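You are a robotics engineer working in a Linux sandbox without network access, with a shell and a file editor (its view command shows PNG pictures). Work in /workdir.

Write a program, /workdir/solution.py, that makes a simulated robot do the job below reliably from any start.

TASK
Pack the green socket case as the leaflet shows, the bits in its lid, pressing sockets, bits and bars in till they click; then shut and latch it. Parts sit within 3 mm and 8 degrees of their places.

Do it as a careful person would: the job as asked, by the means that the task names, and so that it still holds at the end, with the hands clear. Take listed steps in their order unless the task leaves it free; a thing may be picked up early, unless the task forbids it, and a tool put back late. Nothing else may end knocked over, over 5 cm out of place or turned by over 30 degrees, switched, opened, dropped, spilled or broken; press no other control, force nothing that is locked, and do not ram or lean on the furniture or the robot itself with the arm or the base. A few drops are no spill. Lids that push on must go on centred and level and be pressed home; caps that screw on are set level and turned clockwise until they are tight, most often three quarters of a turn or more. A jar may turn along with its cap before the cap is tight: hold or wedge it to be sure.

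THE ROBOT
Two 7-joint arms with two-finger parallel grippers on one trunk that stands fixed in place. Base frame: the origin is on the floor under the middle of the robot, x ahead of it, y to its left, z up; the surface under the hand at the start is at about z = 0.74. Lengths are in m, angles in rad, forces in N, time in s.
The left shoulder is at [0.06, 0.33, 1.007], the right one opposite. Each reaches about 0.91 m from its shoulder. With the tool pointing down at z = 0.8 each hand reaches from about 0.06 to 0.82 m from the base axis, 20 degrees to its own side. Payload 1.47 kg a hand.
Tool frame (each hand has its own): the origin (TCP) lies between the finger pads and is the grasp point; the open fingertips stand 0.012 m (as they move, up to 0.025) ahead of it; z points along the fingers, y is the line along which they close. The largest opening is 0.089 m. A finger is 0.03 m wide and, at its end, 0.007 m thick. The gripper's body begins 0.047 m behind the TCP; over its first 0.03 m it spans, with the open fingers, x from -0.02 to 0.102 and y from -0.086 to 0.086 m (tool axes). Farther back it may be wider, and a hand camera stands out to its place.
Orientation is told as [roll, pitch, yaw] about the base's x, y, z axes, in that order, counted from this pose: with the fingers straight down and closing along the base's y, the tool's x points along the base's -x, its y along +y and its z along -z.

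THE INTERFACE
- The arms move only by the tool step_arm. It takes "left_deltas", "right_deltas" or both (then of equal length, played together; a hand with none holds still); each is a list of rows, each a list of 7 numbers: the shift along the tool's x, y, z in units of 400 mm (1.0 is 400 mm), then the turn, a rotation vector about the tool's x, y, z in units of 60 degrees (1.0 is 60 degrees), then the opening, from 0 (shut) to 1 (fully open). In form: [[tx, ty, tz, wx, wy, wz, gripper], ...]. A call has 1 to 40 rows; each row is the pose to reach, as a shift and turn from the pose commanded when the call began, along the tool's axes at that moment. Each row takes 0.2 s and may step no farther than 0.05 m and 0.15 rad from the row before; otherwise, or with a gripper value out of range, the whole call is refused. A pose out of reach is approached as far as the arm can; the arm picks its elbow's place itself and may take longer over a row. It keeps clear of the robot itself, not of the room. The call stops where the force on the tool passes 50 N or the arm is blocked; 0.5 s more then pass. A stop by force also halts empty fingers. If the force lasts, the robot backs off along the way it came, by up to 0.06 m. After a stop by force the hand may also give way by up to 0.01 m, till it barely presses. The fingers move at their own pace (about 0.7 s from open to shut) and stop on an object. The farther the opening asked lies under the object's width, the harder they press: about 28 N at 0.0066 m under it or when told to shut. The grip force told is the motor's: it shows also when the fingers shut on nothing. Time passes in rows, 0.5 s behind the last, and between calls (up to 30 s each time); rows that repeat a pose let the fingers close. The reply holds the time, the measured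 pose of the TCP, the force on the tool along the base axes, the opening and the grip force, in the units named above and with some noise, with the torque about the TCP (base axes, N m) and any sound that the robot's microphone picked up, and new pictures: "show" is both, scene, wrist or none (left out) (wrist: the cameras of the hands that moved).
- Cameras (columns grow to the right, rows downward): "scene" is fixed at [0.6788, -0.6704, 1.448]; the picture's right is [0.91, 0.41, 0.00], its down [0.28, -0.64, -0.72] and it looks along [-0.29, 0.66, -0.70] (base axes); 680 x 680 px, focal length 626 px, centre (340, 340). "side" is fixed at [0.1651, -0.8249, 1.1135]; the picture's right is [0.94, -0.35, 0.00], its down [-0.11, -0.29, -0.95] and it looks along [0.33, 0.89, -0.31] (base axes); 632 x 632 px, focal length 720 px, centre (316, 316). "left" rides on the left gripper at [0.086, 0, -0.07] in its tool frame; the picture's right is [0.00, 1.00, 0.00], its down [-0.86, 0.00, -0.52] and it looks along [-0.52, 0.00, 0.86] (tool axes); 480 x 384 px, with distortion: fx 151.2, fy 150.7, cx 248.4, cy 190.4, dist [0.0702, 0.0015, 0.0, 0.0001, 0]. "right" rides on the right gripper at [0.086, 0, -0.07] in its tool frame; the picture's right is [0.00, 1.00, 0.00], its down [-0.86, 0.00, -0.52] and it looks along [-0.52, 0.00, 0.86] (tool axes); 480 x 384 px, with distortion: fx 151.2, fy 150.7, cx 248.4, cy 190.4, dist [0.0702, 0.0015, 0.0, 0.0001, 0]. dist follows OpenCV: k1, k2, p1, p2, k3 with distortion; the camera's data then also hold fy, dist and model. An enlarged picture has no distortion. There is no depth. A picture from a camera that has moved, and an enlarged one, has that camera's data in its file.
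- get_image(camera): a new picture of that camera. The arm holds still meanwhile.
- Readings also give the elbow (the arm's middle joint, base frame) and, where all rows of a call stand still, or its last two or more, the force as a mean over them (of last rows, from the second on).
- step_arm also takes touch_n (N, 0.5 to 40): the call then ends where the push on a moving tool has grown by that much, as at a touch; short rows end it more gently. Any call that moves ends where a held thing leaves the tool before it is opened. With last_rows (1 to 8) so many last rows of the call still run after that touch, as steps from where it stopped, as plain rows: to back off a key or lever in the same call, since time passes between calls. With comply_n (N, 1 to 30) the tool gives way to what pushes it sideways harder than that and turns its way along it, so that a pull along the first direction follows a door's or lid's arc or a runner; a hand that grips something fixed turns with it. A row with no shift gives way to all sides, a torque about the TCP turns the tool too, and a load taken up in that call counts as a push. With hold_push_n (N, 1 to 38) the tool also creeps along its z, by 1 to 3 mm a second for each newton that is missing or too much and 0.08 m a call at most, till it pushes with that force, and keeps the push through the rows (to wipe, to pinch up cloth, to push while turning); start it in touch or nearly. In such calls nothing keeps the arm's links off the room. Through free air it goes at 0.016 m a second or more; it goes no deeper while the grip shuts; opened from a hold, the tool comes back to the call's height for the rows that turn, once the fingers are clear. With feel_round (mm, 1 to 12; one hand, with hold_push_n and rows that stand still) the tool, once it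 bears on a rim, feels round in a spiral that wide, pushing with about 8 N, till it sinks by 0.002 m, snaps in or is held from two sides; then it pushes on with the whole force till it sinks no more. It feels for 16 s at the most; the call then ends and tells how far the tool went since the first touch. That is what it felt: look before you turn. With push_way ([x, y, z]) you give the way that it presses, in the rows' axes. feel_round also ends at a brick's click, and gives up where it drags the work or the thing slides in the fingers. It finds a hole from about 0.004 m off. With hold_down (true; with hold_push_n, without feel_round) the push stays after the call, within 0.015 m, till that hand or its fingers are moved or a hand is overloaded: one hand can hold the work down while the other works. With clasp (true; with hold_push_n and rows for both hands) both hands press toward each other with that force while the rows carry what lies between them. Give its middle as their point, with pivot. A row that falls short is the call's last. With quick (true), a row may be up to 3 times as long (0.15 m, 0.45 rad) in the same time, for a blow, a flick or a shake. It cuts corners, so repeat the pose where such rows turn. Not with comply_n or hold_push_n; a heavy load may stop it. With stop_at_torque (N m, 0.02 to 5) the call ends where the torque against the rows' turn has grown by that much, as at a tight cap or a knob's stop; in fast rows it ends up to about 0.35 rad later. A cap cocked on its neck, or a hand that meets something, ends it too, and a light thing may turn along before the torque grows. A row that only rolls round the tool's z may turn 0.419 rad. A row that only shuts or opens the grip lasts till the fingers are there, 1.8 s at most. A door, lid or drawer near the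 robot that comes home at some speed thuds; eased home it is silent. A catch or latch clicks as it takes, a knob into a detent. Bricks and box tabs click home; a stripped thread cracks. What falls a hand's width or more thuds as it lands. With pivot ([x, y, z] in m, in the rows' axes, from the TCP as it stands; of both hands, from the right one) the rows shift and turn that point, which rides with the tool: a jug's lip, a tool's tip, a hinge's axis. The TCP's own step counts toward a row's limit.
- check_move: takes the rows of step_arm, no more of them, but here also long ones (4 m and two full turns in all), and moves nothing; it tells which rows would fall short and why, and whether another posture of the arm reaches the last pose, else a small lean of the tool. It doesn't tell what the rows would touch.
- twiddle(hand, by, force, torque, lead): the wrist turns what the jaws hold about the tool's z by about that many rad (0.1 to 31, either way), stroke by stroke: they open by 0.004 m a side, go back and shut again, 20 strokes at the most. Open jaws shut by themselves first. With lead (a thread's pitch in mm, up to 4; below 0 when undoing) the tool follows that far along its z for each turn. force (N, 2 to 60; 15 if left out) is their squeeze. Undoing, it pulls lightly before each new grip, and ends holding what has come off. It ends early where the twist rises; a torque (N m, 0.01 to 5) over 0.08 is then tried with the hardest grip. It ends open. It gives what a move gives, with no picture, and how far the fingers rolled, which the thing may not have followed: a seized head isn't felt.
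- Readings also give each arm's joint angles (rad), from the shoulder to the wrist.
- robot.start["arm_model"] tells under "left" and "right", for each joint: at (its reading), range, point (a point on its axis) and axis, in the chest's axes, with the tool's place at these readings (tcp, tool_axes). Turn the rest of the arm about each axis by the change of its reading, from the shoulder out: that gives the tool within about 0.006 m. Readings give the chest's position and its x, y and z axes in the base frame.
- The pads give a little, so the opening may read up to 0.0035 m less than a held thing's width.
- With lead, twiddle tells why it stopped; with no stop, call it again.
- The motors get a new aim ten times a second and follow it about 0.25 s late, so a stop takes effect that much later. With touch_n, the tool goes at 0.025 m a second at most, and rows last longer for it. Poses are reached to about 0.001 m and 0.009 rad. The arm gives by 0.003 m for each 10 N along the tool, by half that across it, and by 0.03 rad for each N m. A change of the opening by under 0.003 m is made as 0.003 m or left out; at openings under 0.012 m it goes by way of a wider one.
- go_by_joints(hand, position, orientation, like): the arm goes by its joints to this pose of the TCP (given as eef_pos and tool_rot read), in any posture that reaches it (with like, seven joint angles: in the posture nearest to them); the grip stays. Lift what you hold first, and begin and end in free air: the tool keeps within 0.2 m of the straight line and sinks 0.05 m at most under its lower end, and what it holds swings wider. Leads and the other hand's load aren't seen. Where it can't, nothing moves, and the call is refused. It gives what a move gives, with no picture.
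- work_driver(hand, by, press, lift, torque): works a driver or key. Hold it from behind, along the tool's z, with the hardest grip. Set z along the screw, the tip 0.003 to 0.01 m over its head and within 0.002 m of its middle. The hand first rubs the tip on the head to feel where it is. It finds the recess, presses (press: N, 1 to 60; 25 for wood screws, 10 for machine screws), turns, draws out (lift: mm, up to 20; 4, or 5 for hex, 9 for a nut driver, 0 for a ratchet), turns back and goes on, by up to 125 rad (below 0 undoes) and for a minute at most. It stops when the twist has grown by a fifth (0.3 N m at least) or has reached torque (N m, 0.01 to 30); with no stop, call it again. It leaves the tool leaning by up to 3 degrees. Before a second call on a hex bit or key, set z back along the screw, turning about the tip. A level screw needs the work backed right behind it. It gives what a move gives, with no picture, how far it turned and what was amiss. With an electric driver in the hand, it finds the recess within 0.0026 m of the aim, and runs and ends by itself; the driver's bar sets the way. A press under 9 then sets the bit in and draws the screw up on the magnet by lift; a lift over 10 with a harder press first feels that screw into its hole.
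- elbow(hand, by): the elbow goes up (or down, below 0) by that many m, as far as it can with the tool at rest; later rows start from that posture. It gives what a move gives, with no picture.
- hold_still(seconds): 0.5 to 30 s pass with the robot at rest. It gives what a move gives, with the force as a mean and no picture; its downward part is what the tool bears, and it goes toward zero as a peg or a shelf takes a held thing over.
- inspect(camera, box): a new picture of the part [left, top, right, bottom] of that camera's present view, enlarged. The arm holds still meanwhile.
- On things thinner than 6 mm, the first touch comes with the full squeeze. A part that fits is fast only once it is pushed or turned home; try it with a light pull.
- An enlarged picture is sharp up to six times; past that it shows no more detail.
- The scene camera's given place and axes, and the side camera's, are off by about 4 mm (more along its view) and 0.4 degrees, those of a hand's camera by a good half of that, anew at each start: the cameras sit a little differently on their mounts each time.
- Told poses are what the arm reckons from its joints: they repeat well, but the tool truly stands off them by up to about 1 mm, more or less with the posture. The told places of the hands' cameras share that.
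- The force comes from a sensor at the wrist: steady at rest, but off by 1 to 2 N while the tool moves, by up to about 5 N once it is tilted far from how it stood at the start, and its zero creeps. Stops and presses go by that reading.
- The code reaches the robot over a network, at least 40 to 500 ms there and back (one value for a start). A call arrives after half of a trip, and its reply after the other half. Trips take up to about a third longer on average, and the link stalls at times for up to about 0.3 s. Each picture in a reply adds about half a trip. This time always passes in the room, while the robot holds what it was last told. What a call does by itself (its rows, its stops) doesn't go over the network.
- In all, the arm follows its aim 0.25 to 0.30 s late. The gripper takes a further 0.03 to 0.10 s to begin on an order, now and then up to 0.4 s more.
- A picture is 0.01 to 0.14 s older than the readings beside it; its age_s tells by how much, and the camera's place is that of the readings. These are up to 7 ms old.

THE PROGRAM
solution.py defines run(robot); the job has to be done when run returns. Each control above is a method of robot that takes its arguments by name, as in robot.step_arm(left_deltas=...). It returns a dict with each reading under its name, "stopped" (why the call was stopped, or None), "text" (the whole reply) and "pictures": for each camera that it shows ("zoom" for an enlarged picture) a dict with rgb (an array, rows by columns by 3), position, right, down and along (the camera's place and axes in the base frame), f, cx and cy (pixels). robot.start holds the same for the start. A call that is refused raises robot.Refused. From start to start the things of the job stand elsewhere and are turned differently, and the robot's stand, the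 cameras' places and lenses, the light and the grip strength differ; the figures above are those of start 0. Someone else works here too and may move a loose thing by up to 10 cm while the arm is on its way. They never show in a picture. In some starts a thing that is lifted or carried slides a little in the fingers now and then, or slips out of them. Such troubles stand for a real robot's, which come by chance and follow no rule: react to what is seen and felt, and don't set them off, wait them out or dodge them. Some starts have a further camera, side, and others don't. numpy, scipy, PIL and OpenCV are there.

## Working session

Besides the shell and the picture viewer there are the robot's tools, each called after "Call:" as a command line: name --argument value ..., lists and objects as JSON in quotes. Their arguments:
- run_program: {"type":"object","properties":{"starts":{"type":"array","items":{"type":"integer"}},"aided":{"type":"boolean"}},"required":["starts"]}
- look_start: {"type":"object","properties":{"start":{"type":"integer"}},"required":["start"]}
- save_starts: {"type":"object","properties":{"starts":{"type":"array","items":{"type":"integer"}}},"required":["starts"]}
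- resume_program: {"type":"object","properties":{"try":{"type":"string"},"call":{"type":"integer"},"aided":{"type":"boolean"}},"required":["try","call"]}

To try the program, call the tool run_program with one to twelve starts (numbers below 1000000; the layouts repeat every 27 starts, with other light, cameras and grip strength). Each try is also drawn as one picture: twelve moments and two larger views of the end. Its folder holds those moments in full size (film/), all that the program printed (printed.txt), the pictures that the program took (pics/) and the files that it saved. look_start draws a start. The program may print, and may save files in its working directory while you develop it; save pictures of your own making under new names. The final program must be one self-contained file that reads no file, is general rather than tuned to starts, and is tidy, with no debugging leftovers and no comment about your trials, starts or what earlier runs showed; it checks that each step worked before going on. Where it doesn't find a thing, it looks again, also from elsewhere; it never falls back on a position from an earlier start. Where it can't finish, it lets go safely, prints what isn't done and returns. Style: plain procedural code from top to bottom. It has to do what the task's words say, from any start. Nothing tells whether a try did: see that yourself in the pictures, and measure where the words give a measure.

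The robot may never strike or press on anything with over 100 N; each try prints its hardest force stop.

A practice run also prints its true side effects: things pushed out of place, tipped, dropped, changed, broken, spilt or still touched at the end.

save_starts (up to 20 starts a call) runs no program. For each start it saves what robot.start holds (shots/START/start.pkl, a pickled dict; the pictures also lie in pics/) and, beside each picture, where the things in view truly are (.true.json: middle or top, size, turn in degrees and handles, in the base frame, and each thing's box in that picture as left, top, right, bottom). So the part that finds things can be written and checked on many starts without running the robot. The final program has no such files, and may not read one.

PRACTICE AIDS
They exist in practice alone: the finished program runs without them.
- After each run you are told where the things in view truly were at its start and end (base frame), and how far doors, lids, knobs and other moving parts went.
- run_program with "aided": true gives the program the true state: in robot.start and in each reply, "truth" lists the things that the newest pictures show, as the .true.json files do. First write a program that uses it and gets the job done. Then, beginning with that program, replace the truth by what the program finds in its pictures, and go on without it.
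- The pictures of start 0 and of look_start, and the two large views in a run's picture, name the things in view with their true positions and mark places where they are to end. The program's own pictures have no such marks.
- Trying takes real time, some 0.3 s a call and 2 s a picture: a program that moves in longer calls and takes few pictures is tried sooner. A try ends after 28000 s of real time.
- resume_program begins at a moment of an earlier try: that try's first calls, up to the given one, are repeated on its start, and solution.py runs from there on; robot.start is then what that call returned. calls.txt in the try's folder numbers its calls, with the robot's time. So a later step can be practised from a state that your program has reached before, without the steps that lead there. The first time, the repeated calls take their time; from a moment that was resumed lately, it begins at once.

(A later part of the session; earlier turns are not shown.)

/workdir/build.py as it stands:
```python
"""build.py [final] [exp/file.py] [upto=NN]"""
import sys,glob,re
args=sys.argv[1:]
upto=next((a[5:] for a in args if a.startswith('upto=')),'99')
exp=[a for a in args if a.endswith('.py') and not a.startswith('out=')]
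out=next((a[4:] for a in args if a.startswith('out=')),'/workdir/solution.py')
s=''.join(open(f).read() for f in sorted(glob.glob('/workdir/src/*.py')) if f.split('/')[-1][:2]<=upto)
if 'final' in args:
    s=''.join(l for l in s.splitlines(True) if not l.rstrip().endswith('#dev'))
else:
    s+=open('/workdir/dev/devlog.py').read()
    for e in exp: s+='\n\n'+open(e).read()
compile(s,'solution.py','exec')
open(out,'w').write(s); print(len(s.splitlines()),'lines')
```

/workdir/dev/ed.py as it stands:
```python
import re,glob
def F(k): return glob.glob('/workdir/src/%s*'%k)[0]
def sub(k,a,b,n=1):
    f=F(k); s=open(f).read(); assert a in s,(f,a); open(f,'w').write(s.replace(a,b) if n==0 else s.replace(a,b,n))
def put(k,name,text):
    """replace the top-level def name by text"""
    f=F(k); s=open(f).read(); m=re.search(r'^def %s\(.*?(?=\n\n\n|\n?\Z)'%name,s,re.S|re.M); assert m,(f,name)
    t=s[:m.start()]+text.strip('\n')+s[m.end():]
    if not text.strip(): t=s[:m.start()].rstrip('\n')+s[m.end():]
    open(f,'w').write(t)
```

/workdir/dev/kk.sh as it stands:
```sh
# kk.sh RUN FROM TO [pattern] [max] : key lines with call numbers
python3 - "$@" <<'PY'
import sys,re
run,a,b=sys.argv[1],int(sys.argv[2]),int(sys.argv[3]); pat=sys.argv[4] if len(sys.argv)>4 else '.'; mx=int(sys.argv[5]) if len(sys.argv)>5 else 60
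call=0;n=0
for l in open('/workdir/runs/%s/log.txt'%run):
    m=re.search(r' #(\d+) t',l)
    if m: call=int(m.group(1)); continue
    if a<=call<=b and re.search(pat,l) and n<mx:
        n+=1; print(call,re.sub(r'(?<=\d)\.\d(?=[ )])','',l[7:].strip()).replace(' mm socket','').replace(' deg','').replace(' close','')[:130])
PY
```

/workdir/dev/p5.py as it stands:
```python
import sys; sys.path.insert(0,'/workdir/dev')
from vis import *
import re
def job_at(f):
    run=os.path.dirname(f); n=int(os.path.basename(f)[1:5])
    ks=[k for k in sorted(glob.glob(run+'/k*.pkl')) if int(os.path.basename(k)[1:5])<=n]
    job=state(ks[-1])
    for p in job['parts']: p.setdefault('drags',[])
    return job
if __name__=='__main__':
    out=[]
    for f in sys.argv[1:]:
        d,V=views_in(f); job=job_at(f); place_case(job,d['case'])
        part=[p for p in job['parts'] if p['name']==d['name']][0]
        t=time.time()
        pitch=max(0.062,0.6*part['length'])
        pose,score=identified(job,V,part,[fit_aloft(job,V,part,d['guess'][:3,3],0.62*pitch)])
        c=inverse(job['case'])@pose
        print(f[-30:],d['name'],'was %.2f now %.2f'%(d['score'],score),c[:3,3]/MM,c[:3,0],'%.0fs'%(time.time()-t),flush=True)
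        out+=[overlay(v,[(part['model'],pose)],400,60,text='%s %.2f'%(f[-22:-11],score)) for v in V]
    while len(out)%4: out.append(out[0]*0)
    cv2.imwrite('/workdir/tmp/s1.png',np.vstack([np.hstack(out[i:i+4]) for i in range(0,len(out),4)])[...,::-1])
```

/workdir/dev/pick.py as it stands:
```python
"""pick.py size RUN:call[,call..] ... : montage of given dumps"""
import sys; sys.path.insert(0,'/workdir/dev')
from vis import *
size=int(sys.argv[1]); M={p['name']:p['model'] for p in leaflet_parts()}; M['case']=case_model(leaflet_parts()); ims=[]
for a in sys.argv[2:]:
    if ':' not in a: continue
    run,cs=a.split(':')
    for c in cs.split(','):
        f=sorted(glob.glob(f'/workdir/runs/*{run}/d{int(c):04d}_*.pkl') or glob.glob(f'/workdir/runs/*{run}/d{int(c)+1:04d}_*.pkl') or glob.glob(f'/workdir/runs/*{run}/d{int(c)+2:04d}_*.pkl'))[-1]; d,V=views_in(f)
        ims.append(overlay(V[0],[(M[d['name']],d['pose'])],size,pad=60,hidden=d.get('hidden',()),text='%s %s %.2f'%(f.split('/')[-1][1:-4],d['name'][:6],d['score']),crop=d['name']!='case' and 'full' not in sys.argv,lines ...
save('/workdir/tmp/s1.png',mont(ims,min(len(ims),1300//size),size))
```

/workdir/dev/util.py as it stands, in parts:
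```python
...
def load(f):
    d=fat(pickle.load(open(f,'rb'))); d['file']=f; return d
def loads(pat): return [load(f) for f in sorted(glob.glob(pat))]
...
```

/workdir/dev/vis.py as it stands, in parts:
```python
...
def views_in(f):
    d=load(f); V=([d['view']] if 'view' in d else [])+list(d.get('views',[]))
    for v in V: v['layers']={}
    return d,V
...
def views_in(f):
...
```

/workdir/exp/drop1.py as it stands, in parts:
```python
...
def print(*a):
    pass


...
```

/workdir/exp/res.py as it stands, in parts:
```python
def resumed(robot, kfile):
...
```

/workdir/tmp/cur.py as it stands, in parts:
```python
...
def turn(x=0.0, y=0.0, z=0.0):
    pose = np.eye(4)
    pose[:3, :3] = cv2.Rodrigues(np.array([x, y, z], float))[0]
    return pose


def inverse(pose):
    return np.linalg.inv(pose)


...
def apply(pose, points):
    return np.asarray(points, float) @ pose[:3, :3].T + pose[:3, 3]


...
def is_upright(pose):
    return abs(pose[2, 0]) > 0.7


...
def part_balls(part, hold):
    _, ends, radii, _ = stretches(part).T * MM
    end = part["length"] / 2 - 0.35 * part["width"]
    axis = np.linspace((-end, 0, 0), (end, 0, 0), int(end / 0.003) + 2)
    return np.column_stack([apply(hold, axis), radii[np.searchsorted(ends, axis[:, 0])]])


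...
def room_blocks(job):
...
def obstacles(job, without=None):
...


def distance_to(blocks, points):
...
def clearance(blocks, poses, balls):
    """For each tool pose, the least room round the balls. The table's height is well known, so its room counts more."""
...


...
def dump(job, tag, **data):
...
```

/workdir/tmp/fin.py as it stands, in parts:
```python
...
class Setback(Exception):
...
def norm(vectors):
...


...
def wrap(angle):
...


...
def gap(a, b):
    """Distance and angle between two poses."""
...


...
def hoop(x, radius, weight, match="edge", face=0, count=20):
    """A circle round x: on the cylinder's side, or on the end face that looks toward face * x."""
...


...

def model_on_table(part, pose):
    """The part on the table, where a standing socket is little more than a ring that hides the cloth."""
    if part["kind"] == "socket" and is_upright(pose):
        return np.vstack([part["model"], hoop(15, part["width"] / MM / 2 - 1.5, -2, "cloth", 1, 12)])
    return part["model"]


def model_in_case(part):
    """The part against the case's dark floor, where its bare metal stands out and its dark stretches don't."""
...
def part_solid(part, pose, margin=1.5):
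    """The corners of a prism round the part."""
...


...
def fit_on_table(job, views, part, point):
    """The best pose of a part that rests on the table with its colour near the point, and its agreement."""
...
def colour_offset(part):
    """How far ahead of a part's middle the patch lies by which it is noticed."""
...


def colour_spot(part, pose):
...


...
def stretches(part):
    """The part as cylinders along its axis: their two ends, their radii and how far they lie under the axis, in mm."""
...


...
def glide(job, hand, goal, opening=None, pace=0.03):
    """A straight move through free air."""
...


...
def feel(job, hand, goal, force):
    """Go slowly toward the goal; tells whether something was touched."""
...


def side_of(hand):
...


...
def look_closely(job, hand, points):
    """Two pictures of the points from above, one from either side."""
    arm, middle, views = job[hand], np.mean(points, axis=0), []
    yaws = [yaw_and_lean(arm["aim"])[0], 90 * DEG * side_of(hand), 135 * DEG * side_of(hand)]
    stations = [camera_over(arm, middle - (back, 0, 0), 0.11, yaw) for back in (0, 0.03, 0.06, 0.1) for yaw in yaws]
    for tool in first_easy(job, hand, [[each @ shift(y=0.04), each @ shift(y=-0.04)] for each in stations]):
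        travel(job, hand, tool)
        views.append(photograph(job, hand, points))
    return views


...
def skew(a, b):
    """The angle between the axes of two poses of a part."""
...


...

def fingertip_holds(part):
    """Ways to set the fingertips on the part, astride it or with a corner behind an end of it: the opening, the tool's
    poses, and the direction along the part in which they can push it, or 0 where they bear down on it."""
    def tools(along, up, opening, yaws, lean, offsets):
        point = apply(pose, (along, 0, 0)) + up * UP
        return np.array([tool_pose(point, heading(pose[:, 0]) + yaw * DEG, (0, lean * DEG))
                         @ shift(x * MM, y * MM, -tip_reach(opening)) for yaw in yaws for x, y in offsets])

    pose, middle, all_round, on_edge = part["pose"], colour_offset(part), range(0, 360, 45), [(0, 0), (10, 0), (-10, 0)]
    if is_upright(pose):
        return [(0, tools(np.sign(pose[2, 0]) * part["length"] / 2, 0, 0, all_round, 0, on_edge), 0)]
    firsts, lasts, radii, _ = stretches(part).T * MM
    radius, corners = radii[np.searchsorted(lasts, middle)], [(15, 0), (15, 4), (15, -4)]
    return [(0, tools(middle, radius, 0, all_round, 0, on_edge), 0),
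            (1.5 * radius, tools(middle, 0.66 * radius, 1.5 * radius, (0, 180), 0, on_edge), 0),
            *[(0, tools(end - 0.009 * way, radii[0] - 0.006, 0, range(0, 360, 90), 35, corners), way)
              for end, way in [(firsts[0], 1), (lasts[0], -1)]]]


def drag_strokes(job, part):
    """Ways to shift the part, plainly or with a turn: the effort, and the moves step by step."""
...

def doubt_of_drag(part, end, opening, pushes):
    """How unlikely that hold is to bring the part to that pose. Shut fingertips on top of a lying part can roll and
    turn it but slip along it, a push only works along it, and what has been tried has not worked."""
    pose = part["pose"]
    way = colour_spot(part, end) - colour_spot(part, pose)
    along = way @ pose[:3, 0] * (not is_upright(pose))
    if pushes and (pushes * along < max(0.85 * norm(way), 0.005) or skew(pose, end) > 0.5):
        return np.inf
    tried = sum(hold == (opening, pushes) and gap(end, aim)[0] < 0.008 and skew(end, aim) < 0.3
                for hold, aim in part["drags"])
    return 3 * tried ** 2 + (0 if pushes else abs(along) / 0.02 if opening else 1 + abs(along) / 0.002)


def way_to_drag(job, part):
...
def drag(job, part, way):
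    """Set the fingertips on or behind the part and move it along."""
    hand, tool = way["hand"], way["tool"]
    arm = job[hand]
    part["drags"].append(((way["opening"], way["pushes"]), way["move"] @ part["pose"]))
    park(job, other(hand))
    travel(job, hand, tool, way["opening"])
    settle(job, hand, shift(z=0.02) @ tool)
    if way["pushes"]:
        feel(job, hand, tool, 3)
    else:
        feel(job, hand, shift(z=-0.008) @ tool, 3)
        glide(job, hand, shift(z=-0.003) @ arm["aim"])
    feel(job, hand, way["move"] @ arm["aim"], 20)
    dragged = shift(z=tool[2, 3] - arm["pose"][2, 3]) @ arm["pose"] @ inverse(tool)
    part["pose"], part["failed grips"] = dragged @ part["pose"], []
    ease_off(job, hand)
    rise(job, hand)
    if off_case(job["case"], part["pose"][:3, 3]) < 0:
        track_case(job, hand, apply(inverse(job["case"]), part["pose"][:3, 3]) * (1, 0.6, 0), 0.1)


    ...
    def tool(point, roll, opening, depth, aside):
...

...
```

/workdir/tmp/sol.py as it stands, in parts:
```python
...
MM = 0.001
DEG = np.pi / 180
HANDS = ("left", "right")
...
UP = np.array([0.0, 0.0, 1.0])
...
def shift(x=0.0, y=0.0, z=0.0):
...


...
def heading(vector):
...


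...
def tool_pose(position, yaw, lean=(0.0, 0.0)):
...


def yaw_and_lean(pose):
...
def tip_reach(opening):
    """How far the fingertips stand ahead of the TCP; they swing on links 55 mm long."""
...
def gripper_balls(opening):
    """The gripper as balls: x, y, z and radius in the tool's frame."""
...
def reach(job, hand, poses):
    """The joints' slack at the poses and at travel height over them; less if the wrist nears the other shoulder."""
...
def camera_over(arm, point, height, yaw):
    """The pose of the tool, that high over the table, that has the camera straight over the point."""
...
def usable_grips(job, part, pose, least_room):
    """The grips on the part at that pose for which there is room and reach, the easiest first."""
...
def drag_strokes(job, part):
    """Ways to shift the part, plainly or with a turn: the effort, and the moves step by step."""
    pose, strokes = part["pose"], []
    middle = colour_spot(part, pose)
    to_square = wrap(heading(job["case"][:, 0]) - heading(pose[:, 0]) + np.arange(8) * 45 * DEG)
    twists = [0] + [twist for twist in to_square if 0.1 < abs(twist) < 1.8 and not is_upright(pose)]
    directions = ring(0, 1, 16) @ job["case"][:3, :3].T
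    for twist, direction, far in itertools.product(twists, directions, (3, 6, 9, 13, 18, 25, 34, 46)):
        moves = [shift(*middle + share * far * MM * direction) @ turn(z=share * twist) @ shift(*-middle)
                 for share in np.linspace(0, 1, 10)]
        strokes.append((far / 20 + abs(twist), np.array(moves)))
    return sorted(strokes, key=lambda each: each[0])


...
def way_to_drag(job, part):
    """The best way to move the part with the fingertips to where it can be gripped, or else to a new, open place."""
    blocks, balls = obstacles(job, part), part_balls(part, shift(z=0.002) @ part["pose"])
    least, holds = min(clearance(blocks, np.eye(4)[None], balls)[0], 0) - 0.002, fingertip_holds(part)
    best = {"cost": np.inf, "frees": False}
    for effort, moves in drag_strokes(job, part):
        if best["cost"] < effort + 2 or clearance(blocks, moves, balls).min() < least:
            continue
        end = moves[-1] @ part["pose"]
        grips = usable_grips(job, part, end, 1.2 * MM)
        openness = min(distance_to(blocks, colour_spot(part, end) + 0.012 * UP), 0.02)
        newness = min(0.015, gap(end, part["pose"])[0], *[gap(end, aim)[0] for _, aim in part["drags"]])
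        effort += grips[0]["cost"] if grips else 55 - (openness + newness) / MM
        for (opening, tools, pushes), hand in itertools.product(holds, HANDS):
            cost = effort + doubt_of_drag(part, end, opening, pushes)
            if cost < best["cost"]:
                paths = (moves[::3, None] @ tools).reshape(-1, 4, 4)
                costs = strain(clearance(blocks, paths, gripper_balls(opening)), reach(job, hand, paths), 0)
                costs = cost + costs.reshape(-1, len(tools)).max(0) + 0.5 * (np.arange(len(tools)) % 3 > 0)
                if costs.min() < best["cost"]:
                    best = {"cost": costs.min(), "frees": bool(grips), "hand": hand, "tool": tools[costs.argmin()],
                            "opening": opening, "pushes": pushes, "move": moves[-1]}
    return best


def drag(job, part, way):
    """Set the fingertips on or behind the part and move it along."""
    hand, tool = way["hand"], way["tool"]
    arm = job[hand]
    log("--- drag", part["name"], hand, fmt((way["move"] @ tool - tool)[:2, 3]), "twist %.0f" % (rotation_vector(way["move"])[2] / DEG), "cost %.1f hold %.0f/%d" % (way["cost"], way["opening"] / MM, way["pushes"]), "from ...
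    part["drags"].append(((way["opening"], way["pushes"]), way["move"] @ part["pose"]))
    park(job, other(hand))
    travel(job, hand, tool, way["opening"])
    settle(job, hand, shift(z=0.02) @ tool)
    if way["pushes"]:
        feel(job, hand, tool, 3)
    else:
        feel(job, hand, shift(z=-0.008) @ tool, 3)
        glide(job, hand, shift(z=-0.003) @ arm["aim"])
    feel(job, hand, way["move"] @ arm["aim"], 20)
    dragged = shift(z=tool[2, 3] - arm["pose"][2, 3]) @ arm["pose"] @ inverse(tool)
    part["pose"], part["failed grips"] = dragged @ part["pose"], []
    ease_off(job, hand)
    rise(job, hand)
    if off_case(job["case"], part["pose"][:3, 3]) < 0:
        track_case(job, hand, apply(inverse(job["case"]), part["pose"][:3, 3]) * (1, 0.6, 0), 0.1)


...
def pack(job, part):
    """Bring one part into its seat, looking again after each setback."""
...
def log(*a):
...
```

View /workdir/tmp/s1.png

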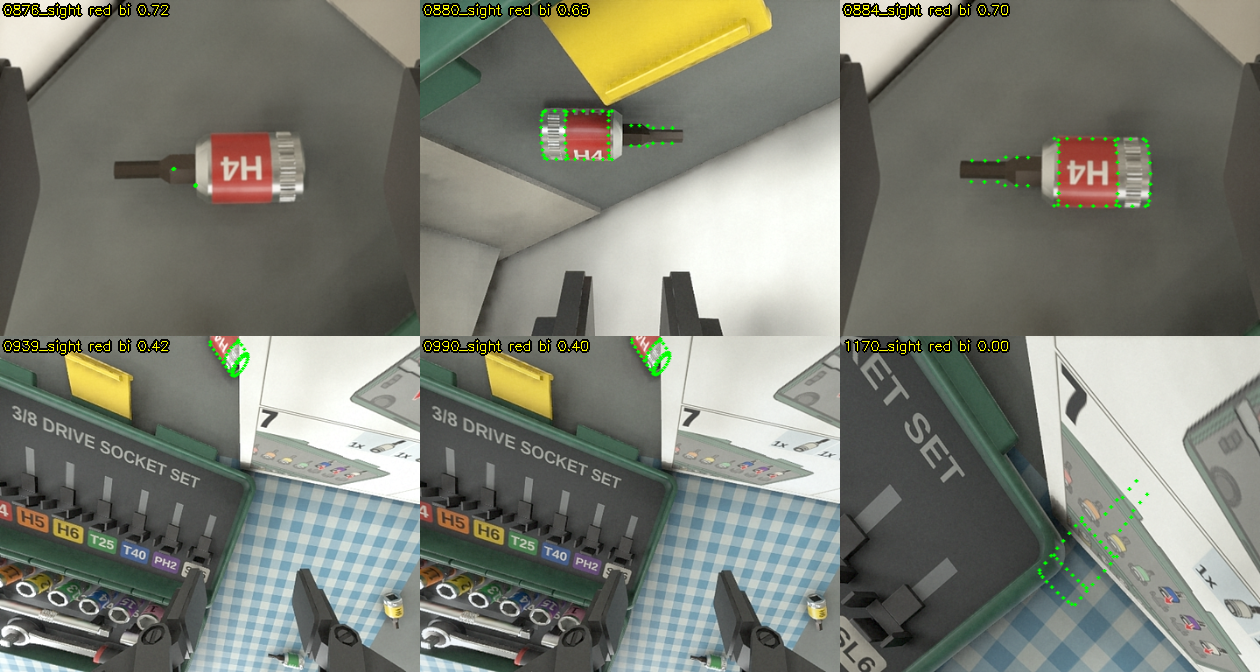

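```bash
cd /workdir && bash dev/kk.sh 037_start310 380 700 "15|17|pull|!!!|lean|top at|peg" 70 | grep -v "match\|^[0-9]* case\|calib"
```

```text
384 search 15 (15 56 20) (5 80 16) 0.76
384 --- move 15 left (-0 55) cost 3 room 5 open 34/22 (520 144 755)
395 sight 15 (0 0 0) 1 0.74 (7 79 17) (-0.35 -0.94 0.00)
405 pull 0.5
406 pull 0.4
407 pull 0.6000000000000001
409 held 15 (1 -0 0) 0 0.64
414 --- move 15 left (0 0) cost 0 room 6 open 34/22 seat
417 sight 15 (-0 -1 0) 0 0.67
423 held 15 (0 0 0) 0 0.73
426 held 15 (-0 0 0) 0 0.76
430 contact 15 (0 0 8)
435 held 15 (0 -0 0) 1 0.75
435 on peg (-0 0 6) 1
438 lean (-3 13) 0.71
444 top at (7)
444 lean (3 9) 0.74
444 lean (3 8) 0.74
451 top at (7)
451 lean (1 14) 0.72
451 lean (2 13) 0.71
458 top at (7)
458 lean (-7 10) 0.76
458 lean (-6 13) 0.74
465 top at (8)
465 lean (-6 16) 0.74
465 lean (-6 16) 0.74
472 top at (8)
472 lean (-1 10) 0.75
474 ===== 15 clicked False
474 !!!!! the 15 has not gone home
476 --- move 15 left (0 0) cost 2 room 1 open 25/22 seat
480 sight 15 (-2 6 5) 29 0.69 (43 -37 25) (-0.24 0.43 0.87)
483 --- move 15 right (0 0) cost 4 room 2 open 27/22 seat
491 sight 15 (1 -2 1) 0 0.67 (43 -37 25) (-0.24 0.43 0.87)
496 !!!!! the fingers met something over the 15
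540 survey (465 -55 740) ['15']
546 search 15 (15 -56 20) (42 -38 25) 0.67
546 --- move 15 right (0 0) cost 3 room 3 open 34/22 seat
551 sight 15 (0 1 -0) 1 0.68 (43 -37 24) (-0.24 0.41 0.88)
561 pull 1.0
562 pull 0.8999999999999999
563 pull 0.8999999999999999
565 held 15 (0 -0 0) 0 0.60
565 !!!!! the 15 has slid in the fingers
570 held 15 (-0 -0 0) 1 0.57
576 --- move 15 left (0 0) cost 0 room 6 open 34/22 seat
581 sight 15 (0 1 0) 0 0.66
587 held 15 (0 0 0) 0 0.75
591 held 15 (-0 0 0) 0 0.75
595 contact 15 (-0 0 8)
601 held 15 (0 0 0) 1 0.74
601 on peg (-0 0 6) 1
604 lean (1 23) 0.72
610 top at (6)
621 ===== 15 clicked True
621 --- move 17 left (0 -35) cost 3 room 5 open 36/24 (408 -240 755)
624 sight 17 (1 -0 0) 2 0.65
630 !!!!! the fingers did not on the 17
672 --- move 17 left (0 0) cost 7 room 6 open 42/30 (472 -240 752)
677 sight 17 (-3 0 0) 2 0.69
683 held 17 (0 0 0) 0 0.80
688 --- move 17 right (-0 55) cost 3 room 6 open 36/24 (456 -240 755)
```

```bash
cd /workdir && cat > tmp/q.py <<'EOF'
import sys; sys.path.insert(0,'/workdir/dev')
from p5 import *
f='/workdir/runs/037_start310/d0939_sight.pkl'; d,V=views_in(f); job=job_at(f); part=job['parts'][11]; part['pose']=d['pose']; part['failed grips']=[]
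print(d['pose'][:3,3], [round(yaw_and_lean(v['tool'])[0]/DEG) for v in V], [v['camera'][:3,3] for v in V])
for back in (0,.03,.06,.1):
    j={**job,'case':job['case']@shift(-back)}
    print(back,[(g['hand'],round(g['cost'],1),g['width'],round(g['room']/MM,1)) for g in usable_grips(j,part,part['pose'],-.0025)[:3]])
t=time.time(); w=way_to_drag(job,part); print({k:v for k,v in w.items() if k not in('tool','move')},time.time()-t)
T=camera_over(job['left'],np.zeros(3),.11,0); print((T@job['left']['mount'])[:3])
EOF
timeout 300 python3 tmp/q.py
```

```text
[ 0.76 -0.18  0.75] [-170, -170] [array([ 0.67, -0.22,  0.94]), array([ 0.65, -0.14,  0.94])]
0 []
0.03 []
0.06 []
0.1 []
{'cost': inf, 'frees': False} 42.61287260055542
[[-0.    0.93  0.36  0.  ]
 [ 1.    0.    0.    0.  ]
 [-0.    0.36 -0.93  0.94]]
```

```bash
cd /workdir && grep -c "clicked False" runs/03*/log.txt | grep -v ":0"; python3 - <<'EOF'
import glob,re,collections
C=collections.Counter()
for f in sorted(glob.glob('/workdir/runs/03[02347]*/log.txt')):
    n=0
    for l in open(f):
        if 'on peg' in l: n=0
        if 'top at' in l: n+=1
        if '=====' in l:
            if 'socket' in l:
                C[n]+=1
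                if n>2: print(f[14:-8],l[7:].strip(),n)
            n=0
print(sorted(C.items()))
EOF
grep -E "#(43[89]|44[0-9]|45[01]) " runs/037_start310/log.txt | sed 's/ q (.*) M/ M/; s/stops so far.*//' | cut -c10-150; timeout 100 python3 dev/pick.py 320 037_start310:439,445,446,452,459,466,473,479
```

```text
runs/032_start238/log.txt:1
runs/033_start268/log.txt:4
runs/037_start310/log.txt:1
033_start268 ===== 12 mm socket clicked False 5
034_start285 ===== 12 mm socket clicked True 4
034_start287 ===== 12 mm socket clicked True 4
037_start310 ===== 15 mm socket clicked False 5
[(0, 1), (1, 323), (2, 1), (4, 2), (5, 2)]
 #438 t653 l n1 (501.8 -103.4 795.0) (80 -0 0) err (-0.1 0.1 -0.6) F (-0.2 0.1 1.2) w 25.7/26.0 g0 M (-0.01 -0.07 -0.01)  
 #440 t655 l n2 (501.8 -103.9 812.5) (80 -0 0) err (-0.1 -0.4 -0.8) F (-0.3 0.2 1.2) w 25.7/26.0 g0 M (-0.02 -0.08 -0.01)  
 #441 t656 l n1 (499.7 -97.3 812.5) (79 -0 0) err (-0.8 -0.4 -0.8) F (-0.1 0.4 1.4) w 25.7/26.0 g0 M (-0.06 -0.05 -0.01)  
 #442 t658 l n1 (500.0 -97.2 812.7) (80 -0 0) err (-0.5 -0.3 -0.6) F (0.0 0.4 1.2) w 0.0/0.0 g23 M (-0.07 -0.04 -0.01)  
 #443 t659 l n7 (500.1 -97.1 807.3) (80 -0 0) err (-0.4 -0.2 13.0) F (-0.2 -0.3 1.8) w 0.0/0.0 g23 M (-0.04 -0.04 -0.02) {'touch_n': 4} 
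 #444 t662 l n8 (502.3 -104.6 806.6) (80 0 0) err (0.8 -0.8 2.3) F (-0.1 -0.5 3.6) w 0.0/0.0 g22 M (-0.05 -0.01 -0.01)  
 #447 t664 l n1 (501.5 -103.7 812.7) (80 0 -0) err (-0.0 0.1 -0.6) F (0.2 0.2 1.0) w 0.0/0.0 g22 M (-0.03 -0.01 -0.01)  
 #448 t665 l n1 (503.1 -99.0 812.9) (80 0 -0) err (-0.4 0.3 -0.4) F (0.1 0.5 0.9) w 0.0/0.0 g23 M (-0.06 -0.02 -0.01)  
 #449 t666 l n1 (503.2 -99.2 813.2) (80 0 -0) err (-0.3 0.1 -0.1) F (0.1 0.4 0.9) w 0.0/0.0 g23 M (-0.06 -0.03 -0.02)  
 #450 t668 l n7 (504.4 -99.7 807.4) (80 0 -0) err (0.9 -0.4 13.1) F (-0.1 0.3 0.9) w 0.0/0.0 g23 M (-0.05 -0.05 -0.01) {'touch_n': 4} 
 #451 t670 l n6 (503.1 -104.1 807.1) (80 -0 -0) err (0.3 -0.2 2.7) F (-0.2 0.3 4.7) w 0.0/0.0 g22 M (-0.05 -0.03 -0.02)  Traceback (most recent call last):
  File "/workdir/dev/pick.py", line 9, in <module>
    f=sorted(glob.glob(f'/workdir/runs/*{run}/d{int(c):04d}_*.pkl') or glob.glob(f'/workdir/runs/*{run}/d{int(c)+1:04d}_*.pkl') or glob.glob(f'/workdir/runs/*{run}/d{int(c)+2:04d}_*.pkl'))[-1]; d,V=views_in(f)
      ~~~~~~~~~~~~~~~~~~~~~~~~~~~~~~~~~~~~~~~~~~~~~~~~~~~~~~~~~~~~~~~~~~~~~~~~~~~~~~~~~~~~~~~~~~~~~~~~~~~~~~~~~~~~~~~~~~~~~~~~~~~~~~~~~~~~~~~~~~~~~~~~~~~~~~~~~~~~~~~~~~~~~~~~~~~~~~~~~~~~~~^^^^
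IndexError: list index out of range
```

View /workdir/tmp/s1.png

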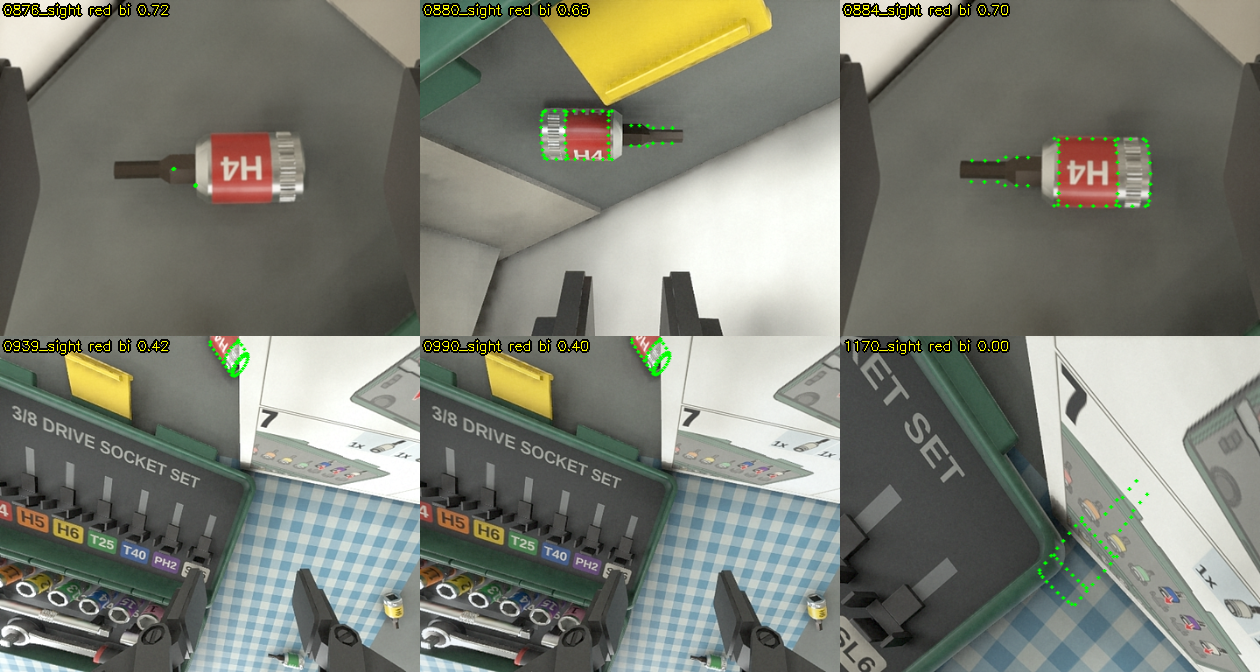

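```bash
cd /workdir && cat > dev/mc_wall.py <<'EOF'
import sys,glob,pickle,re,os; sys.path.insert(0,'/workdir/tmp')
from cur import *
import cur; cur.log=lambda *a:None
if not os.path.exists('/workdir/tmp/layouts.pkl'):
    seen={}
    for d in sorted(glob.glob('/workdir/runs/03[0234]*')+glob.glob('/workdir/runs/02*'),reverse=True):
        s=int(d.split('start')[1])%27; ks=sorted(glob.glob(d+'/k*.pkl'))
        if s in seen or len(ks)<3: continue
        j=pickle.load(open(ks[1],'rb'))
        if 'room' in j and 'case' in j: seen[s]=j
    pickle.dump(seen,open('/workdir/tmp/layouts.pkl','wb'))
seen=pickle.load(open('/workdir/tmp/layouts.pkl','rb')); N=16; bad=[]; tot=0
def ok(job,p,pose):
    backs=(0,.05,.1) if apply(inverse(job['case']),pose[:3,3])[0]>.225 else (0,)
    far=min(job["case"][0, 3] - job["room"]["cloth"][0][0] - 0.06, 0.13)
    return any(usable_grips({**job,'case':job['case']@shift(-min(b,far))},p,pose,.7*MM) for b in backs)
for s in sorted(seen)[int(sys.argv[1])::2]:
    job=seen[s]; R=np.random.default_rng(s); out=[]
    for p in job['parts']:
        p['failed grips']=[]; p['drags']=[]; P=p['pose']; n=0
        if P is not None and distance_to(obstacles(job,p),P[:3,3])<.1:
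            for k in range(N):
                for _ in range(50):
                    pose=P@inverse(p['rest'])@shift(R.normal()*.008,R.normal()*.025)@turn(z=R.normal()*.3)@p['rest'] if not is_upright(P) else shift(*R.normal(size=2)*.015)@P
                    if clearance(obstacles(job,p),shift(z=.001)[None],part_balls(p,pose))[0]>-.001: break
                else: continue
                if not ok(job,p,pose):
                    n+=1; bad.append((s,pickle.loads(pickle.dumps(job)),job['parts'].index(p) if False else [q['name'] for q in job['parts']].index(p['name']),pose))
        if n: out.append('%s(%d,%d,w%d):%d'%(p['name'][:6],P[0,3]/MM,P[1,3]/MM,distance_to(room_blocks(job),P[:3,3])/MM,n))
        tot+=n/N; p['seated']=True; p['pose']=job['case']@p['seat']
    if out: print(s,' '.join(out),flush=True)
print('sum',tot); pickle.dump(bad,open('/workdir/tmp/wallbad%s.pkl'%sys.argv[1],'wb'))
EOF
cd tmp; (timeout 560 python3 ../dev/mc_wall.py 0 > a0.txt 2>&1 & sleep 8; timeout 550 python3 ../dev/mc_wall.py 1 > a1.txt 2>&1; wait); cat a0.txt a1.txt | sort -n | cut -c1-200
```

```text
sum 1.1875
sum 1.1875
1 purple(383,13,w350):2
2 ratche(622,-219,w56):1
3 ratche(680,-175,w42):2 red bi(379,135,w279):1
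4 orange(618,-165,w104):1
5 14 mm (703,139,w44):2 ratche(584,-294,w40):3 yellow(379,-183,w237):1
6 short (600,-295,w122):1 ratche(686,-484,w40):3
7 short (551,-387,w118):1
8 ratche(628,-314,w49):1 green (494,-227,w178):1
9 ratche(672,-290,w54):1
12 orange(387,-125,w227):1
13 ratche(621,-325,w55):2 red bi(747,-151,w48):1
14 ratche(675,-263,w48):4
16 short (517,-305,w147):1
17 13 mm (376,210,w251):1
18 ratche(627,-318,w47):1
20 purple(636,-167,w85):1
21 12 mm (721,104,w74):1
24 short (504,-376,w116):1 red bi(374,-373,w242):1
25 ratche(608,-139,w67):1
26 ratche(722,-303,w52):1
```

```bash
cd /workdir && cat > tmp/q.py <<'EOF'
import sys; sys.path.insert(0,'/workdir/dev')
from p5 import *
f='/workdir/runs/037_start310/d0939_sight.pkl'; d,V=views_in(f); job=job_at(f); part=job['parts'][11]; pose=part['pose']=d['pose']; part['failed grips']=[]
print(pose[:3,3]/MM,heading(pose[:,0])/DEG)
level=shift(*pose[:3,3])@turn(z=heading(pose[:,0]))
for back in (0,.06):
  j={**job,'case':job['case']@shift(-back)}; bl=obstacles(j,part); res=[]
  for name,yaws,along,w,op in [('side',(0,180),-10,17,26),('end',(90,270),0,50,55)]:
    C=list(itertools.product(yaws,(0,15,-15,30,-30,45,-45),(0,11,-11,20,-20),[(0,0),(20,-7),(-20,7),(35,-7),(-35,6.5),(45,-10),(55,-8.5)]))
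    T=np.array([level@tool_pose((along*MM,0,0),(y+o)*DEG,(r*DEG,0))@turn(y=l*DEG)@shift(-x*MM,0,2.5*MM-tip_reach(w*MM)) for y,o,r,(l,x) in C])
    room=clearance(bl,T,gripper_balls(op*MM)); rc=np.max([reach(j,h,T) for h in HANDS],0)
    res+=[(abs(c[1]),name,c,round(a/MM,1),round(b,2)) for c,a,b in zip(C,room,rc) if a>0 and b>.05]
  print(back,*sorted(res)[:6],sep='\n')
EOF
timeout 300 python3 tmp/q.py | sed 's/np.float64//g'
```

```text
[ 760.2  -180.55  748.6 ] 51.18799410376678
0
0.06
```

```bash
cd /workdir && cat > tmp/e.py <<'EOF'
import sys; sys.path.insert(0,'/workdir/dev')
from ed import *
put('70','fingertip_holds','''def fingertip_holds(part):
    """Ways to set the fingertips on the part, astride it or with a corner behind it: the opening, the tool's poses,
    and the direction in which they can push it, in degrees from its own, or None where they bear down on it."""
    def hold(along, back, up, opening, yaws, pushes=None):
        point = apply(pose, (along, 0, 0)) + apply(turn(z=heading(pose[:, 0]) + (pushes or 0) * DEG), (-back, 0, up))
        lean, offsets = (0, [(0, 0), (10, 0), (-10, 0)]) if pushes is None else (35, [(15, 0), (15, 4), (15, -4)])
        tools = [tool_pose(point, heading(pose[:, 0]) + yaw * DEG, (0, lean * DEG))
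                 @ shift(x * MM, y * MM, -tip_reach(opening)) for yaw in yaws for x, y in offsets]
        return opening, np.array(tools), pushes

    pose, middle = part["pose"], colour_offset(part)
    if is_upright(pose):
        return [hold(np.sign(pose[2, 0]) * part["length"] / 2, 0, 0, 0, range(0, 360, 45))]
    firsts, lasts, radii, _ = stretches(part).T * MM
    radius = radii[np.searchsorted(lasts, middle)]
    return [hold(middle, 0, radius, 0, range(0, 360, 45)), hold(middle, 0, 0.66 * radius, 1.5 * radius, (0, 180)),
            hold(firsts[0], 0.009, radii[0] - 0.006, 0, range(0, 360, 90), 0),
            hold(lasts[0], 0.009, radii[0] - 0.006, 0, range(0, 360, 90), 180),
            *[hold(middle, 2 * radius, 0.003 - radius, 0, (90, 270), pushes) for pushes in (90, 270)]]
''')
put('70','doubt_of_drag','''def doubt_of_drag(part, end, opening, pushes):
    """How unlikely that hold is to bring the part to that pose. Shut fingertips on top of a lying part can roll and
    turn it but slip along it, a push only works in its own direction, and what has been tried has not worked."""
    pose = part["pose"]
    way = colour_spot(part, end) - colour_spot(part, pose)
    tried = sum(hold == (opening, pushes) and gap(end, aim)[0] < 0.008 and skew(end, aim) < 0.3
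                for hold, aim in part["drags"])
    if pushes is None:
        along = abs(way @ pose[:3, 0]) * (not is_upright(pose))
        return 3 * tried ** 2 + (along / 0.02 if opening else 1 + along / 0.002)
    off_course = abs(wrap(heading(way) - heading(pose[:, 0]) - pushes * DEG))
    return 3 * tried ** 2 if norm(way) > 0.005 and max(off_course, skew(pose, end)) < 0.5 else np.inf
''')
sub('70','''    if way["pushes"]:
        feel(job, hand, tool, 3)
    else:
        feel(job, hand, shift(z=-0.008) @ tool, 3)
        glide(job, hand, shift(z=-0.003) @ arm["aim"])
''','''    if way["pushes"] is None:
        feel(job, hand, shift(z=-0.008) @ tool, 3)
        glide(job, hand, shift(z=-0.003) @ arm["aim"])
    else:
        feel(job, hand, tool, 3)
''')
sub('70','hold %.0f/%d"','hold %.0f/%s"')
put('40','model_on_table','''def model_on_table(part, pose):
    """The part on the table, where one that stands is little more than a ring that hides the cloth."""
    if not is_upright(pose):
        return part["model"]
    _, top, radius, _ = stretches(part)[0]
    outline = [] if part["kind"] == "socket" else [hoop(top - 4, radius, 2.5, face=1)]
    return np.vstack([part["model"], *outline, hoop(top, radius - 1.5, -2, "cloth", 1, 12)])
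''')
sub('55','''    yaws = [yaw_and_lean(arm["aim"])[0], 90 * DEG * side_of(hand), 135 * DEG * side_of(hand)]
    stations = [camera_over(arm, middle - (back, 0, 0), 0.11, yaw) for back in (0, 0.03, 0.06, 0.1) for yaw in yaws]
''','''    stations = [camera_over(arm, middle, 0.11, yaw_and_lean(arm["aim"])[0])]
    stations += [camera_over(arm, middle - (back, 0, 0), 0.11, yaw * DEG * side_of(hand))
                 for back in (0, 0.03, 0.06, 0.1) for yaw in (90, 135, -135, -90)]
''')
EOF
python3 tmp/e.py; python3 build.py final out=tmp/fin.py && timeout 120 python3 dev/check.py /workdir/tmp/fin.py all | tail
cat > tmp/q.py <<'EOF'
import sys; sys.path.insert(0,'/workdir/dev')
from p5 import *
for f in ['/workdir/runs/037_start310/d0876_sight.pkl']+[g for g in sorted(glob.glob('/workdir/runs/034_start283/d*sight.pkl')) if load(g)['name']=='red bit'][:1]:
    d,V=views_in(f); job=job_at(f); part=job['parts'][11]
    p,s=fit_on_table(job,V,part,colour_spot(part,d['guess'])); print(p[:3,3],s,d['score'])
f='/workdir/runs/037_start310/d0939_sight.pkl'; d,V=views_in(f); job=job_at(f); part=job['parts'][11]; part['pose']=d['pose']; part['failed grips']=[]
sol.travel=lambda job,hand,tool: print('station',hand,tool[:3,3],yaw_and_lean(tool)[0]/DEG,(lambda s:s[:2]/s[2])(apply(inverse(tool@job[hand]['mount']),part['pose'][:3,3])))
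sol.photograph=lambda *a:None
for h in HANDS: look_closely(job,h,part_solid(part,part['pose'],22))
t=time.time(); w=way_to_drag(job,part); print({k:v for k,v in w.items() if k not in('tool','move')},time.time()-t)
print((w['move']@part['pose']-part['pose'])[:3,3]/MM, np.array(yaw_and_lean(w['tool'])[0])/DEG)
EOF
timeout 300 python3 tmp/q.py; cat exp/res.py; ls runs/037_start310/k08* runs/037_start310/k09*
```

```text
2413 lines
long []
checked
[ 0.75 -0.15  0.75] 0.7020775917588395 0.7200783051797086
[ 0.75 -0.15  0.75] 0.7213213976755427 0.7477645876359323
station left [ 0.62 -0.16  0.85] 135.0 [-0.52 -0.67]
station left [ 0.68 -0.1   0.85] 135.0 [-0.01 -0.67]
station right [ 0.62 -0.16  0.85] 135.0 [-0.52 -0.68]
station right [ 0.68 -0.1   0.85] 135.0 [-0.01 -0.68]
{'cost': inf, 'frees': False} 46.37454962730408


def resumed(robot, kfile):
    import pickle
    robot = Counting(robot)
    job = pickle.load(open("/workdir/runs/" + kfile, "rb"))
    models = {p["name"]: p["model"] for p in leaflet_parts()}
    for p in job["parts"]:
        p["model"] = models[p["name"]]
    job["robot"] = robot
    note_readings(job, robot.hold_still(seconds=0.5))
    for hand in HANDS:
        arm = job[hand]
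        arm["aim"], arm["opening"] = arm["pose"], min(arm["width"], FULL_OPENING)
        arm["lens"]["rgb"] = np.zeros((384, 480, 3), np.uint8)
    return job
runs/037_start310/k0817.pkl
runs/037_start310/k0847.pkl
runs/037_start310/k0871.pkl
runs/037_start310/k0876.pkl
runs/037_start310/k0880.pkl
runs/037_start310/k0892.pkl
runs/037_start310/k0941.pkl
runs/037_start310/k0992.pklTraceback (most recent call last):
  File "/workdir/tmp/q.py", line 11, in <module>
    print((w['move']@part['pose']-part['pose'])[:3,3]/MM, np.array(yaw_and_lean(w['tool'])[0])/DEG)
           ~^^^^^^^^
KeyError: 'move'
```

```bash
cd /workdir && cat > tmp/q.py <<'EOF'
import sys; sys.path.insert(0,'/workdir/dev')
from p5 import *
f='/workdir/runs/037_start310/d0939_sight.pkl'; d,V=views_in(f); job=job_at(f); part=job['parts'][11]; part['pose']=d['pose']; part['failed grips']=[]
bl=obstacles(job,part)
for op,T,pu in fingertip_holds(part):
    c=clearance(bl,T,gripper_balls(op)); i=c.argmax(); B=gripper_balls(op); dd=distance_to(bl,apply(T[i],B[:,:3]))-B[:,3]
    print(op,pu,c.max()/MM,[reach(job,h,T)[i] for h in HANDS],B[dd.argmin()]/MM,apply(T[i],B[dd.argmin(),:3])/MM)
    if pu in (90,270):
        for l in (10,20):
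            P=apply(T[i],(-.015,0,tip_reach(0))); t=shift(*P)@turn(*T[i][:3,1]*l*DEG)@shift(*-P)@T[i]; print('  +',l,clearance(bl,t[None],B)/MM,[reach(job,h,t[None]) for h in HANDS])
EOF
timeout 300 python3 tmp/q.py| sed 's/np.float64//g'
```

```text
0 None -29.84488083429071 [(-1.0), (0.3000453347987119)] [   0.    0. -250.   65.] [ 754.11 -176.84 1031.51]
0.012975 None -32.454736481285856 [(-1.0), (0.16308852514086108)] [   0.    0. -250.   65.] [ 761.45 -178.99 1029.25]
0 0 -34.84539233346511 [(-1.0), (1.106796622966911)] [100.  10. -84.  15.] [ 760.15 -231.85  905.89]
0 180 -17.50168383708668 [(-1.0), (0.9192337207009449)] [100. -10. -84.  15.] [ 796.5  -186.65  905.89]
0 90 -25.42909035617395 [(-1.0), (0.9237592777996053)] [100.  10. -84.  15.] [ 789.93 -222.43  897.59]
  + 10 [-8.29] [array([-1.]), array([0.99])]
  + 20 [-2.89] [array([0.12]), array([1.01])]
0 270 -3.7429486280421838 [(0.0030961885587545424), (1.0279789250552875)] [100.  10. -84.  15.] [ 762.96 -200.74  897.59]
  + 10 [11.2] [array([0.49]), array([1.08])]
  + 20 [0.44] [array([0.62]), array([0.95])]
```

```bash
cd /workdir && cat > tmp/e.py <<'EOF'
import sys; sys.path.insert(0,'/workdir/dev')
from ed import *
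sub('70','''        lean, offsets = (0, [(0, 0), (10, 0), (-10, 0)]) if pushes is None else (35, [(15, 0), (15, 4), (15, -4)])
        tools = [tool_pose(point, heading(pose[:, 0]) + yaw * DEG, (0, lean * DEG))
                 @ shift(x * MM, y * MM, -tip_reach(opening)) for yaw in yaws for x, y in offsets]
''','''        stances = [(0, x, 0) for x in (0, 10, -10)]
        if pushes is not None:
            stances = [(lean, 15 * np.sign(lean), y) for lean in (35, -25) for y in (0, 4, -4)]
        tools = [tool_pose(point, heading(pose[:, 0]) + yaw * DEG, (0, lean * DEG))
                 @ shift(x * MM, y * MM, -tip_reach(opening)) for yaw in yaws for lean, x, y in stances]
''')
EOF
python3 tmp/e.py; cat > tmp/q.py <<'EOF'
import sys; sys.path.insert(0,'/workdir/dev')
from p5 import *
f='/workdir/runs/037_start310/d0939_sight.pkl'; d,V=views_in(f); job=job_at(f); part=job['parts'][11]; part['pose']=d['pose']; part['failed grips']=[]
t=time.time(); w=way_to_drag(job,part); print({k:v for k,v in w.items() if k not in('tool','move')},time.time()-t)
print((w['move']@part['pose']-part['pose'])[:3,3]/MM, yaw_and_lean(w['tool']))
EOF
timeout 300 python3 tmp/q.py| sed 's/np.float64//g'
cat > exp/wall1.py <<'EOF'


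def run(robot):
    job = resumed(robot, "037_start310/k0892.pkl")
    pack(job, job["parts"][11])
    print("seated", job["parts"][11]["seated"])
EOF
python3 build.py exp/res.py exp/wall1.py; python3 dev/check.py; sed -n '888,896p' runs/037_start310/calls.txt | cut -c1-100; grep -n "#89[0-4] " runs/037_start310/log.txt | cut -c1-50
```

```text
{'cost': (30.6052636482092), 'frees': False, 'hand': 'right', 'opening': 0, 'pushes': 270} 42.353758096694946
[ 4.98 -6.69  0.  ] ((-0.6773972921927227), array([ 0.  , -0.44]))
2548 lines
checked
888 1314.2 s step_arm
889 1316.0 s step_arm
890 1317.7 s step_arm
891 1318.7 s step_arm
892 1319.7 s step_arm
893 1320.8 s step_arm
894 1323.7 s go_by_joints
895 1325.9 s step_arm
896 1326.1 s inspect
924:[1087]    #890 t1318 l n5 (740.7 -145.5 831.8)
926:[1088]    #891 t1319 l n1 (740.9 -145.4 835.2)
927:[1088]    #892 t1320 r n1 (300.1 -499.4 1030.4
928:[1089]    #893 t1321 l n1 (740.1 -145.8 865.1)
929:[1090]    #894 t1324 l n0 (570.0 161.3 1020.2)
```

```bash
cd /workdir && cat > tmp/q2.py <<'EOF'
import sys; sys.path.insert(0,'/workdir/dev')
from p5 import *
f='/workdir/runs/037_start310/d0939_sight.pkl'; d,V=views_in(f); job=job_at(f); part=job['parts'][11]; part['pose']=d['pose']; part['failed grips']=[]
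bl=obstacles(job,part)
for op,T,pu in fingertip_holds(part):
  if pu==90:
    B=gripper_balls(op)
    for t in T:
        dd=distance_to(bl,apply(t,B[:,:3]))-B[:,3]
        print(np.round(np.r_[yaw_and_lean(t)]/DEG),clearance(bl,t[None],B)/MM,[reach(job,h,t[None])[0].round(2) for h in HANDS],B[dd.argmin()]/MM,apply(t,B[dd.argmin(),:3])/MM)
EOF
timeout 300 python3 tmp/q2.py| sed 's/np.float64//g'
```

```text
[141.   0.  35.] [-28.55] [(-1.0), (0.94)] [100.  10. -84.  15.] [ 787.42 -225.55  897.59]
[141.   0.  35.] [-31.66] [(-1.0), (0.97)] [100.  10. -84.  15.] [ 784.91 -228.66  897.59]
[141.   0.  35.] [-25.43] [(-1.0), (0.92)] [100.  10. -84.  15.] [ 789.93 -222.43  897.59]
[141.   0. -25.] [-119.39] [(-1.0), (-1.0)] [   0.    0. -250.   65.] [ 848.39 -261.76  997.85]
[141.   0. -25.] [-117.87] [(-1.0), (-1.0)] [   0.    0. -250.   65.] [ 845.88 -264.87  997.85]
[141.   0. -25.] [-121.9] [(-1.0), (-1.0)] [   0.    0. -250.   65.] [ 850.9  -258.64  997.85]
[-39.   0.  35.] [-152.67] [(-1.0), (-1.0)] [   0.    0. -250.   65.] [ 881.67 -288.52  976.21]
[-39.   0.  35.] [-155.18] [(-1.0), (-1.0)] [   0.    0. -250.   65.] [ 884.18 -285.41  976.21]
[-39.   0.  35.] [-150.16] [(-1.0), (-1.0)] [   0.    0. -250.   65.] [ 879.16 -291.64  976.21]
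[-39.   0. -25.] [-23.86] [(-1.0), (0.83)] [  0. -36. -45.  20.] [ 733.89 -215.86  812.06]
[-39.   0. -25.] [-20.74] [(-1.0), (0.8)] [  0. -36. -45.  20.] [ 736.4  -212.74  812.06]
[-39.   0. -25.] [-26.97] [(-1.0), (0.85)] [  0. -36. -45.  20.] [ 731.38 -218.97  812.06]
```

```bash
cd /workdir && cat > tmp/e.py <<'EOF'
import sys; sys.path.insert(0,'/workdir/dev')
from ed import *
sub('70','''[(lean, 15 * np.sign(lean), y) for lean in (35, -25) for y in (0, 4, -4)]''','''[(lean, 15, y) for lean in (35, 50) for y in (0, 4, -4)]''')
sub('70','''*[hold(middle, 2 * radius,''','''*[hold(middle / 2, 2.2 * radius,''')
sub('70','''        openness = min(distance_to(blocks, colour_spot(part, end) + 0.012 * UP), 0.02)
''','''        over = colour_spot(part, end) + 0.012 * UP
        openness = min(distance_to(blocks, over), 2 * distance_to(room_blocks(job), over) - 0.12, 0.02)
''')
EOF
python3 tmp/e.py; timeout 300 python3 tmp/q2.py| sed 's/np.float64//g' | sed -n 4,6p;  timeout 300 python3 tmp/q.py| sed 's/np.float64//g'
```

```text
[141.  -0.  50.] [-4.44] [(-1.0), (1.0)] [  0.  36. -45.  20.] [ 716.13 -196.44  798.96]
[141.  -0.  50.] [-7.56] [(-1.0), (1.02)] [  0.  36. -45.  20.] [ 713.62 -199.56  798.96]
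[141.  -0.  50.] [-1.32] [(-1.0), (0.98)] [  0.  36. -45.  20.] [ 718.64 -193.32  798.96]
{'cost': (115.59430988313535), 'frees': False, 'hand': 'right', 'opening': 0, 'pushes': 270} 40.32441210746765
[14.37 -4.15  0.  ] ((2.4641953613970706), array([-0.  ,  0.87]))
```

```bash
cd /workdir && cat > tmp/e.py <<'EOF'
import sys; sys.path.insert(0,'/workdir/dev')
from ed import *
sub('70','''*[hold(middle / 2, 2.2 * radius,''','''*[hold(0, 2.2 * radius,''')
sub('70','''        over = colour_spot(part, end) + 0.012 * UP
        openness = min(distance_to(blocks, over), 2 * distance_to(room_blocks(job), over) - 0.12, 0.02)
''','''        openness = min(distance_to(blocks, colour_spot(part, end) + 0.012 * UP), 0.02)
''')
sub('70','''    """Ways to shift the part, plainly or with a turn: the effort, and the moves step by step."""
    pose, strokes = part["pose"], []
''','''    """Ways to shift the part, plainly or with a turn but not up to the wall: the effort, and the moves step by step."""
    pose, walls, strokes = part["pose"], room_blocks(job), []
''')
sub('70','''        moves = [shift(*middle + share''','''        if distance_to(walls, middle + far * MM * direction) < min(distance_to(walls, middle), 0.06):
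            continue
        moves = [shift(*middle + share''')
EOF
python3 tmp/e.py; timeout 300 python3 tmp/q.py| sed 's/np.float64//g'; python3 build.py exp/res.py exp/wall1.py; python3 dev/check.py
```

```text
{'cost': inf, 'frees': False} 35.37641930580139
2550 lines
checkedTraceback (most recent call last):
  File "/workdir/tmp/q.py", line 5, in <module>
    print((w['move']@part['pose']-part['pose'])[:3,3]/MM, yaw_and_lean(w['tool']))
           ~^^^^^^^^
KeyError: 'move'
```

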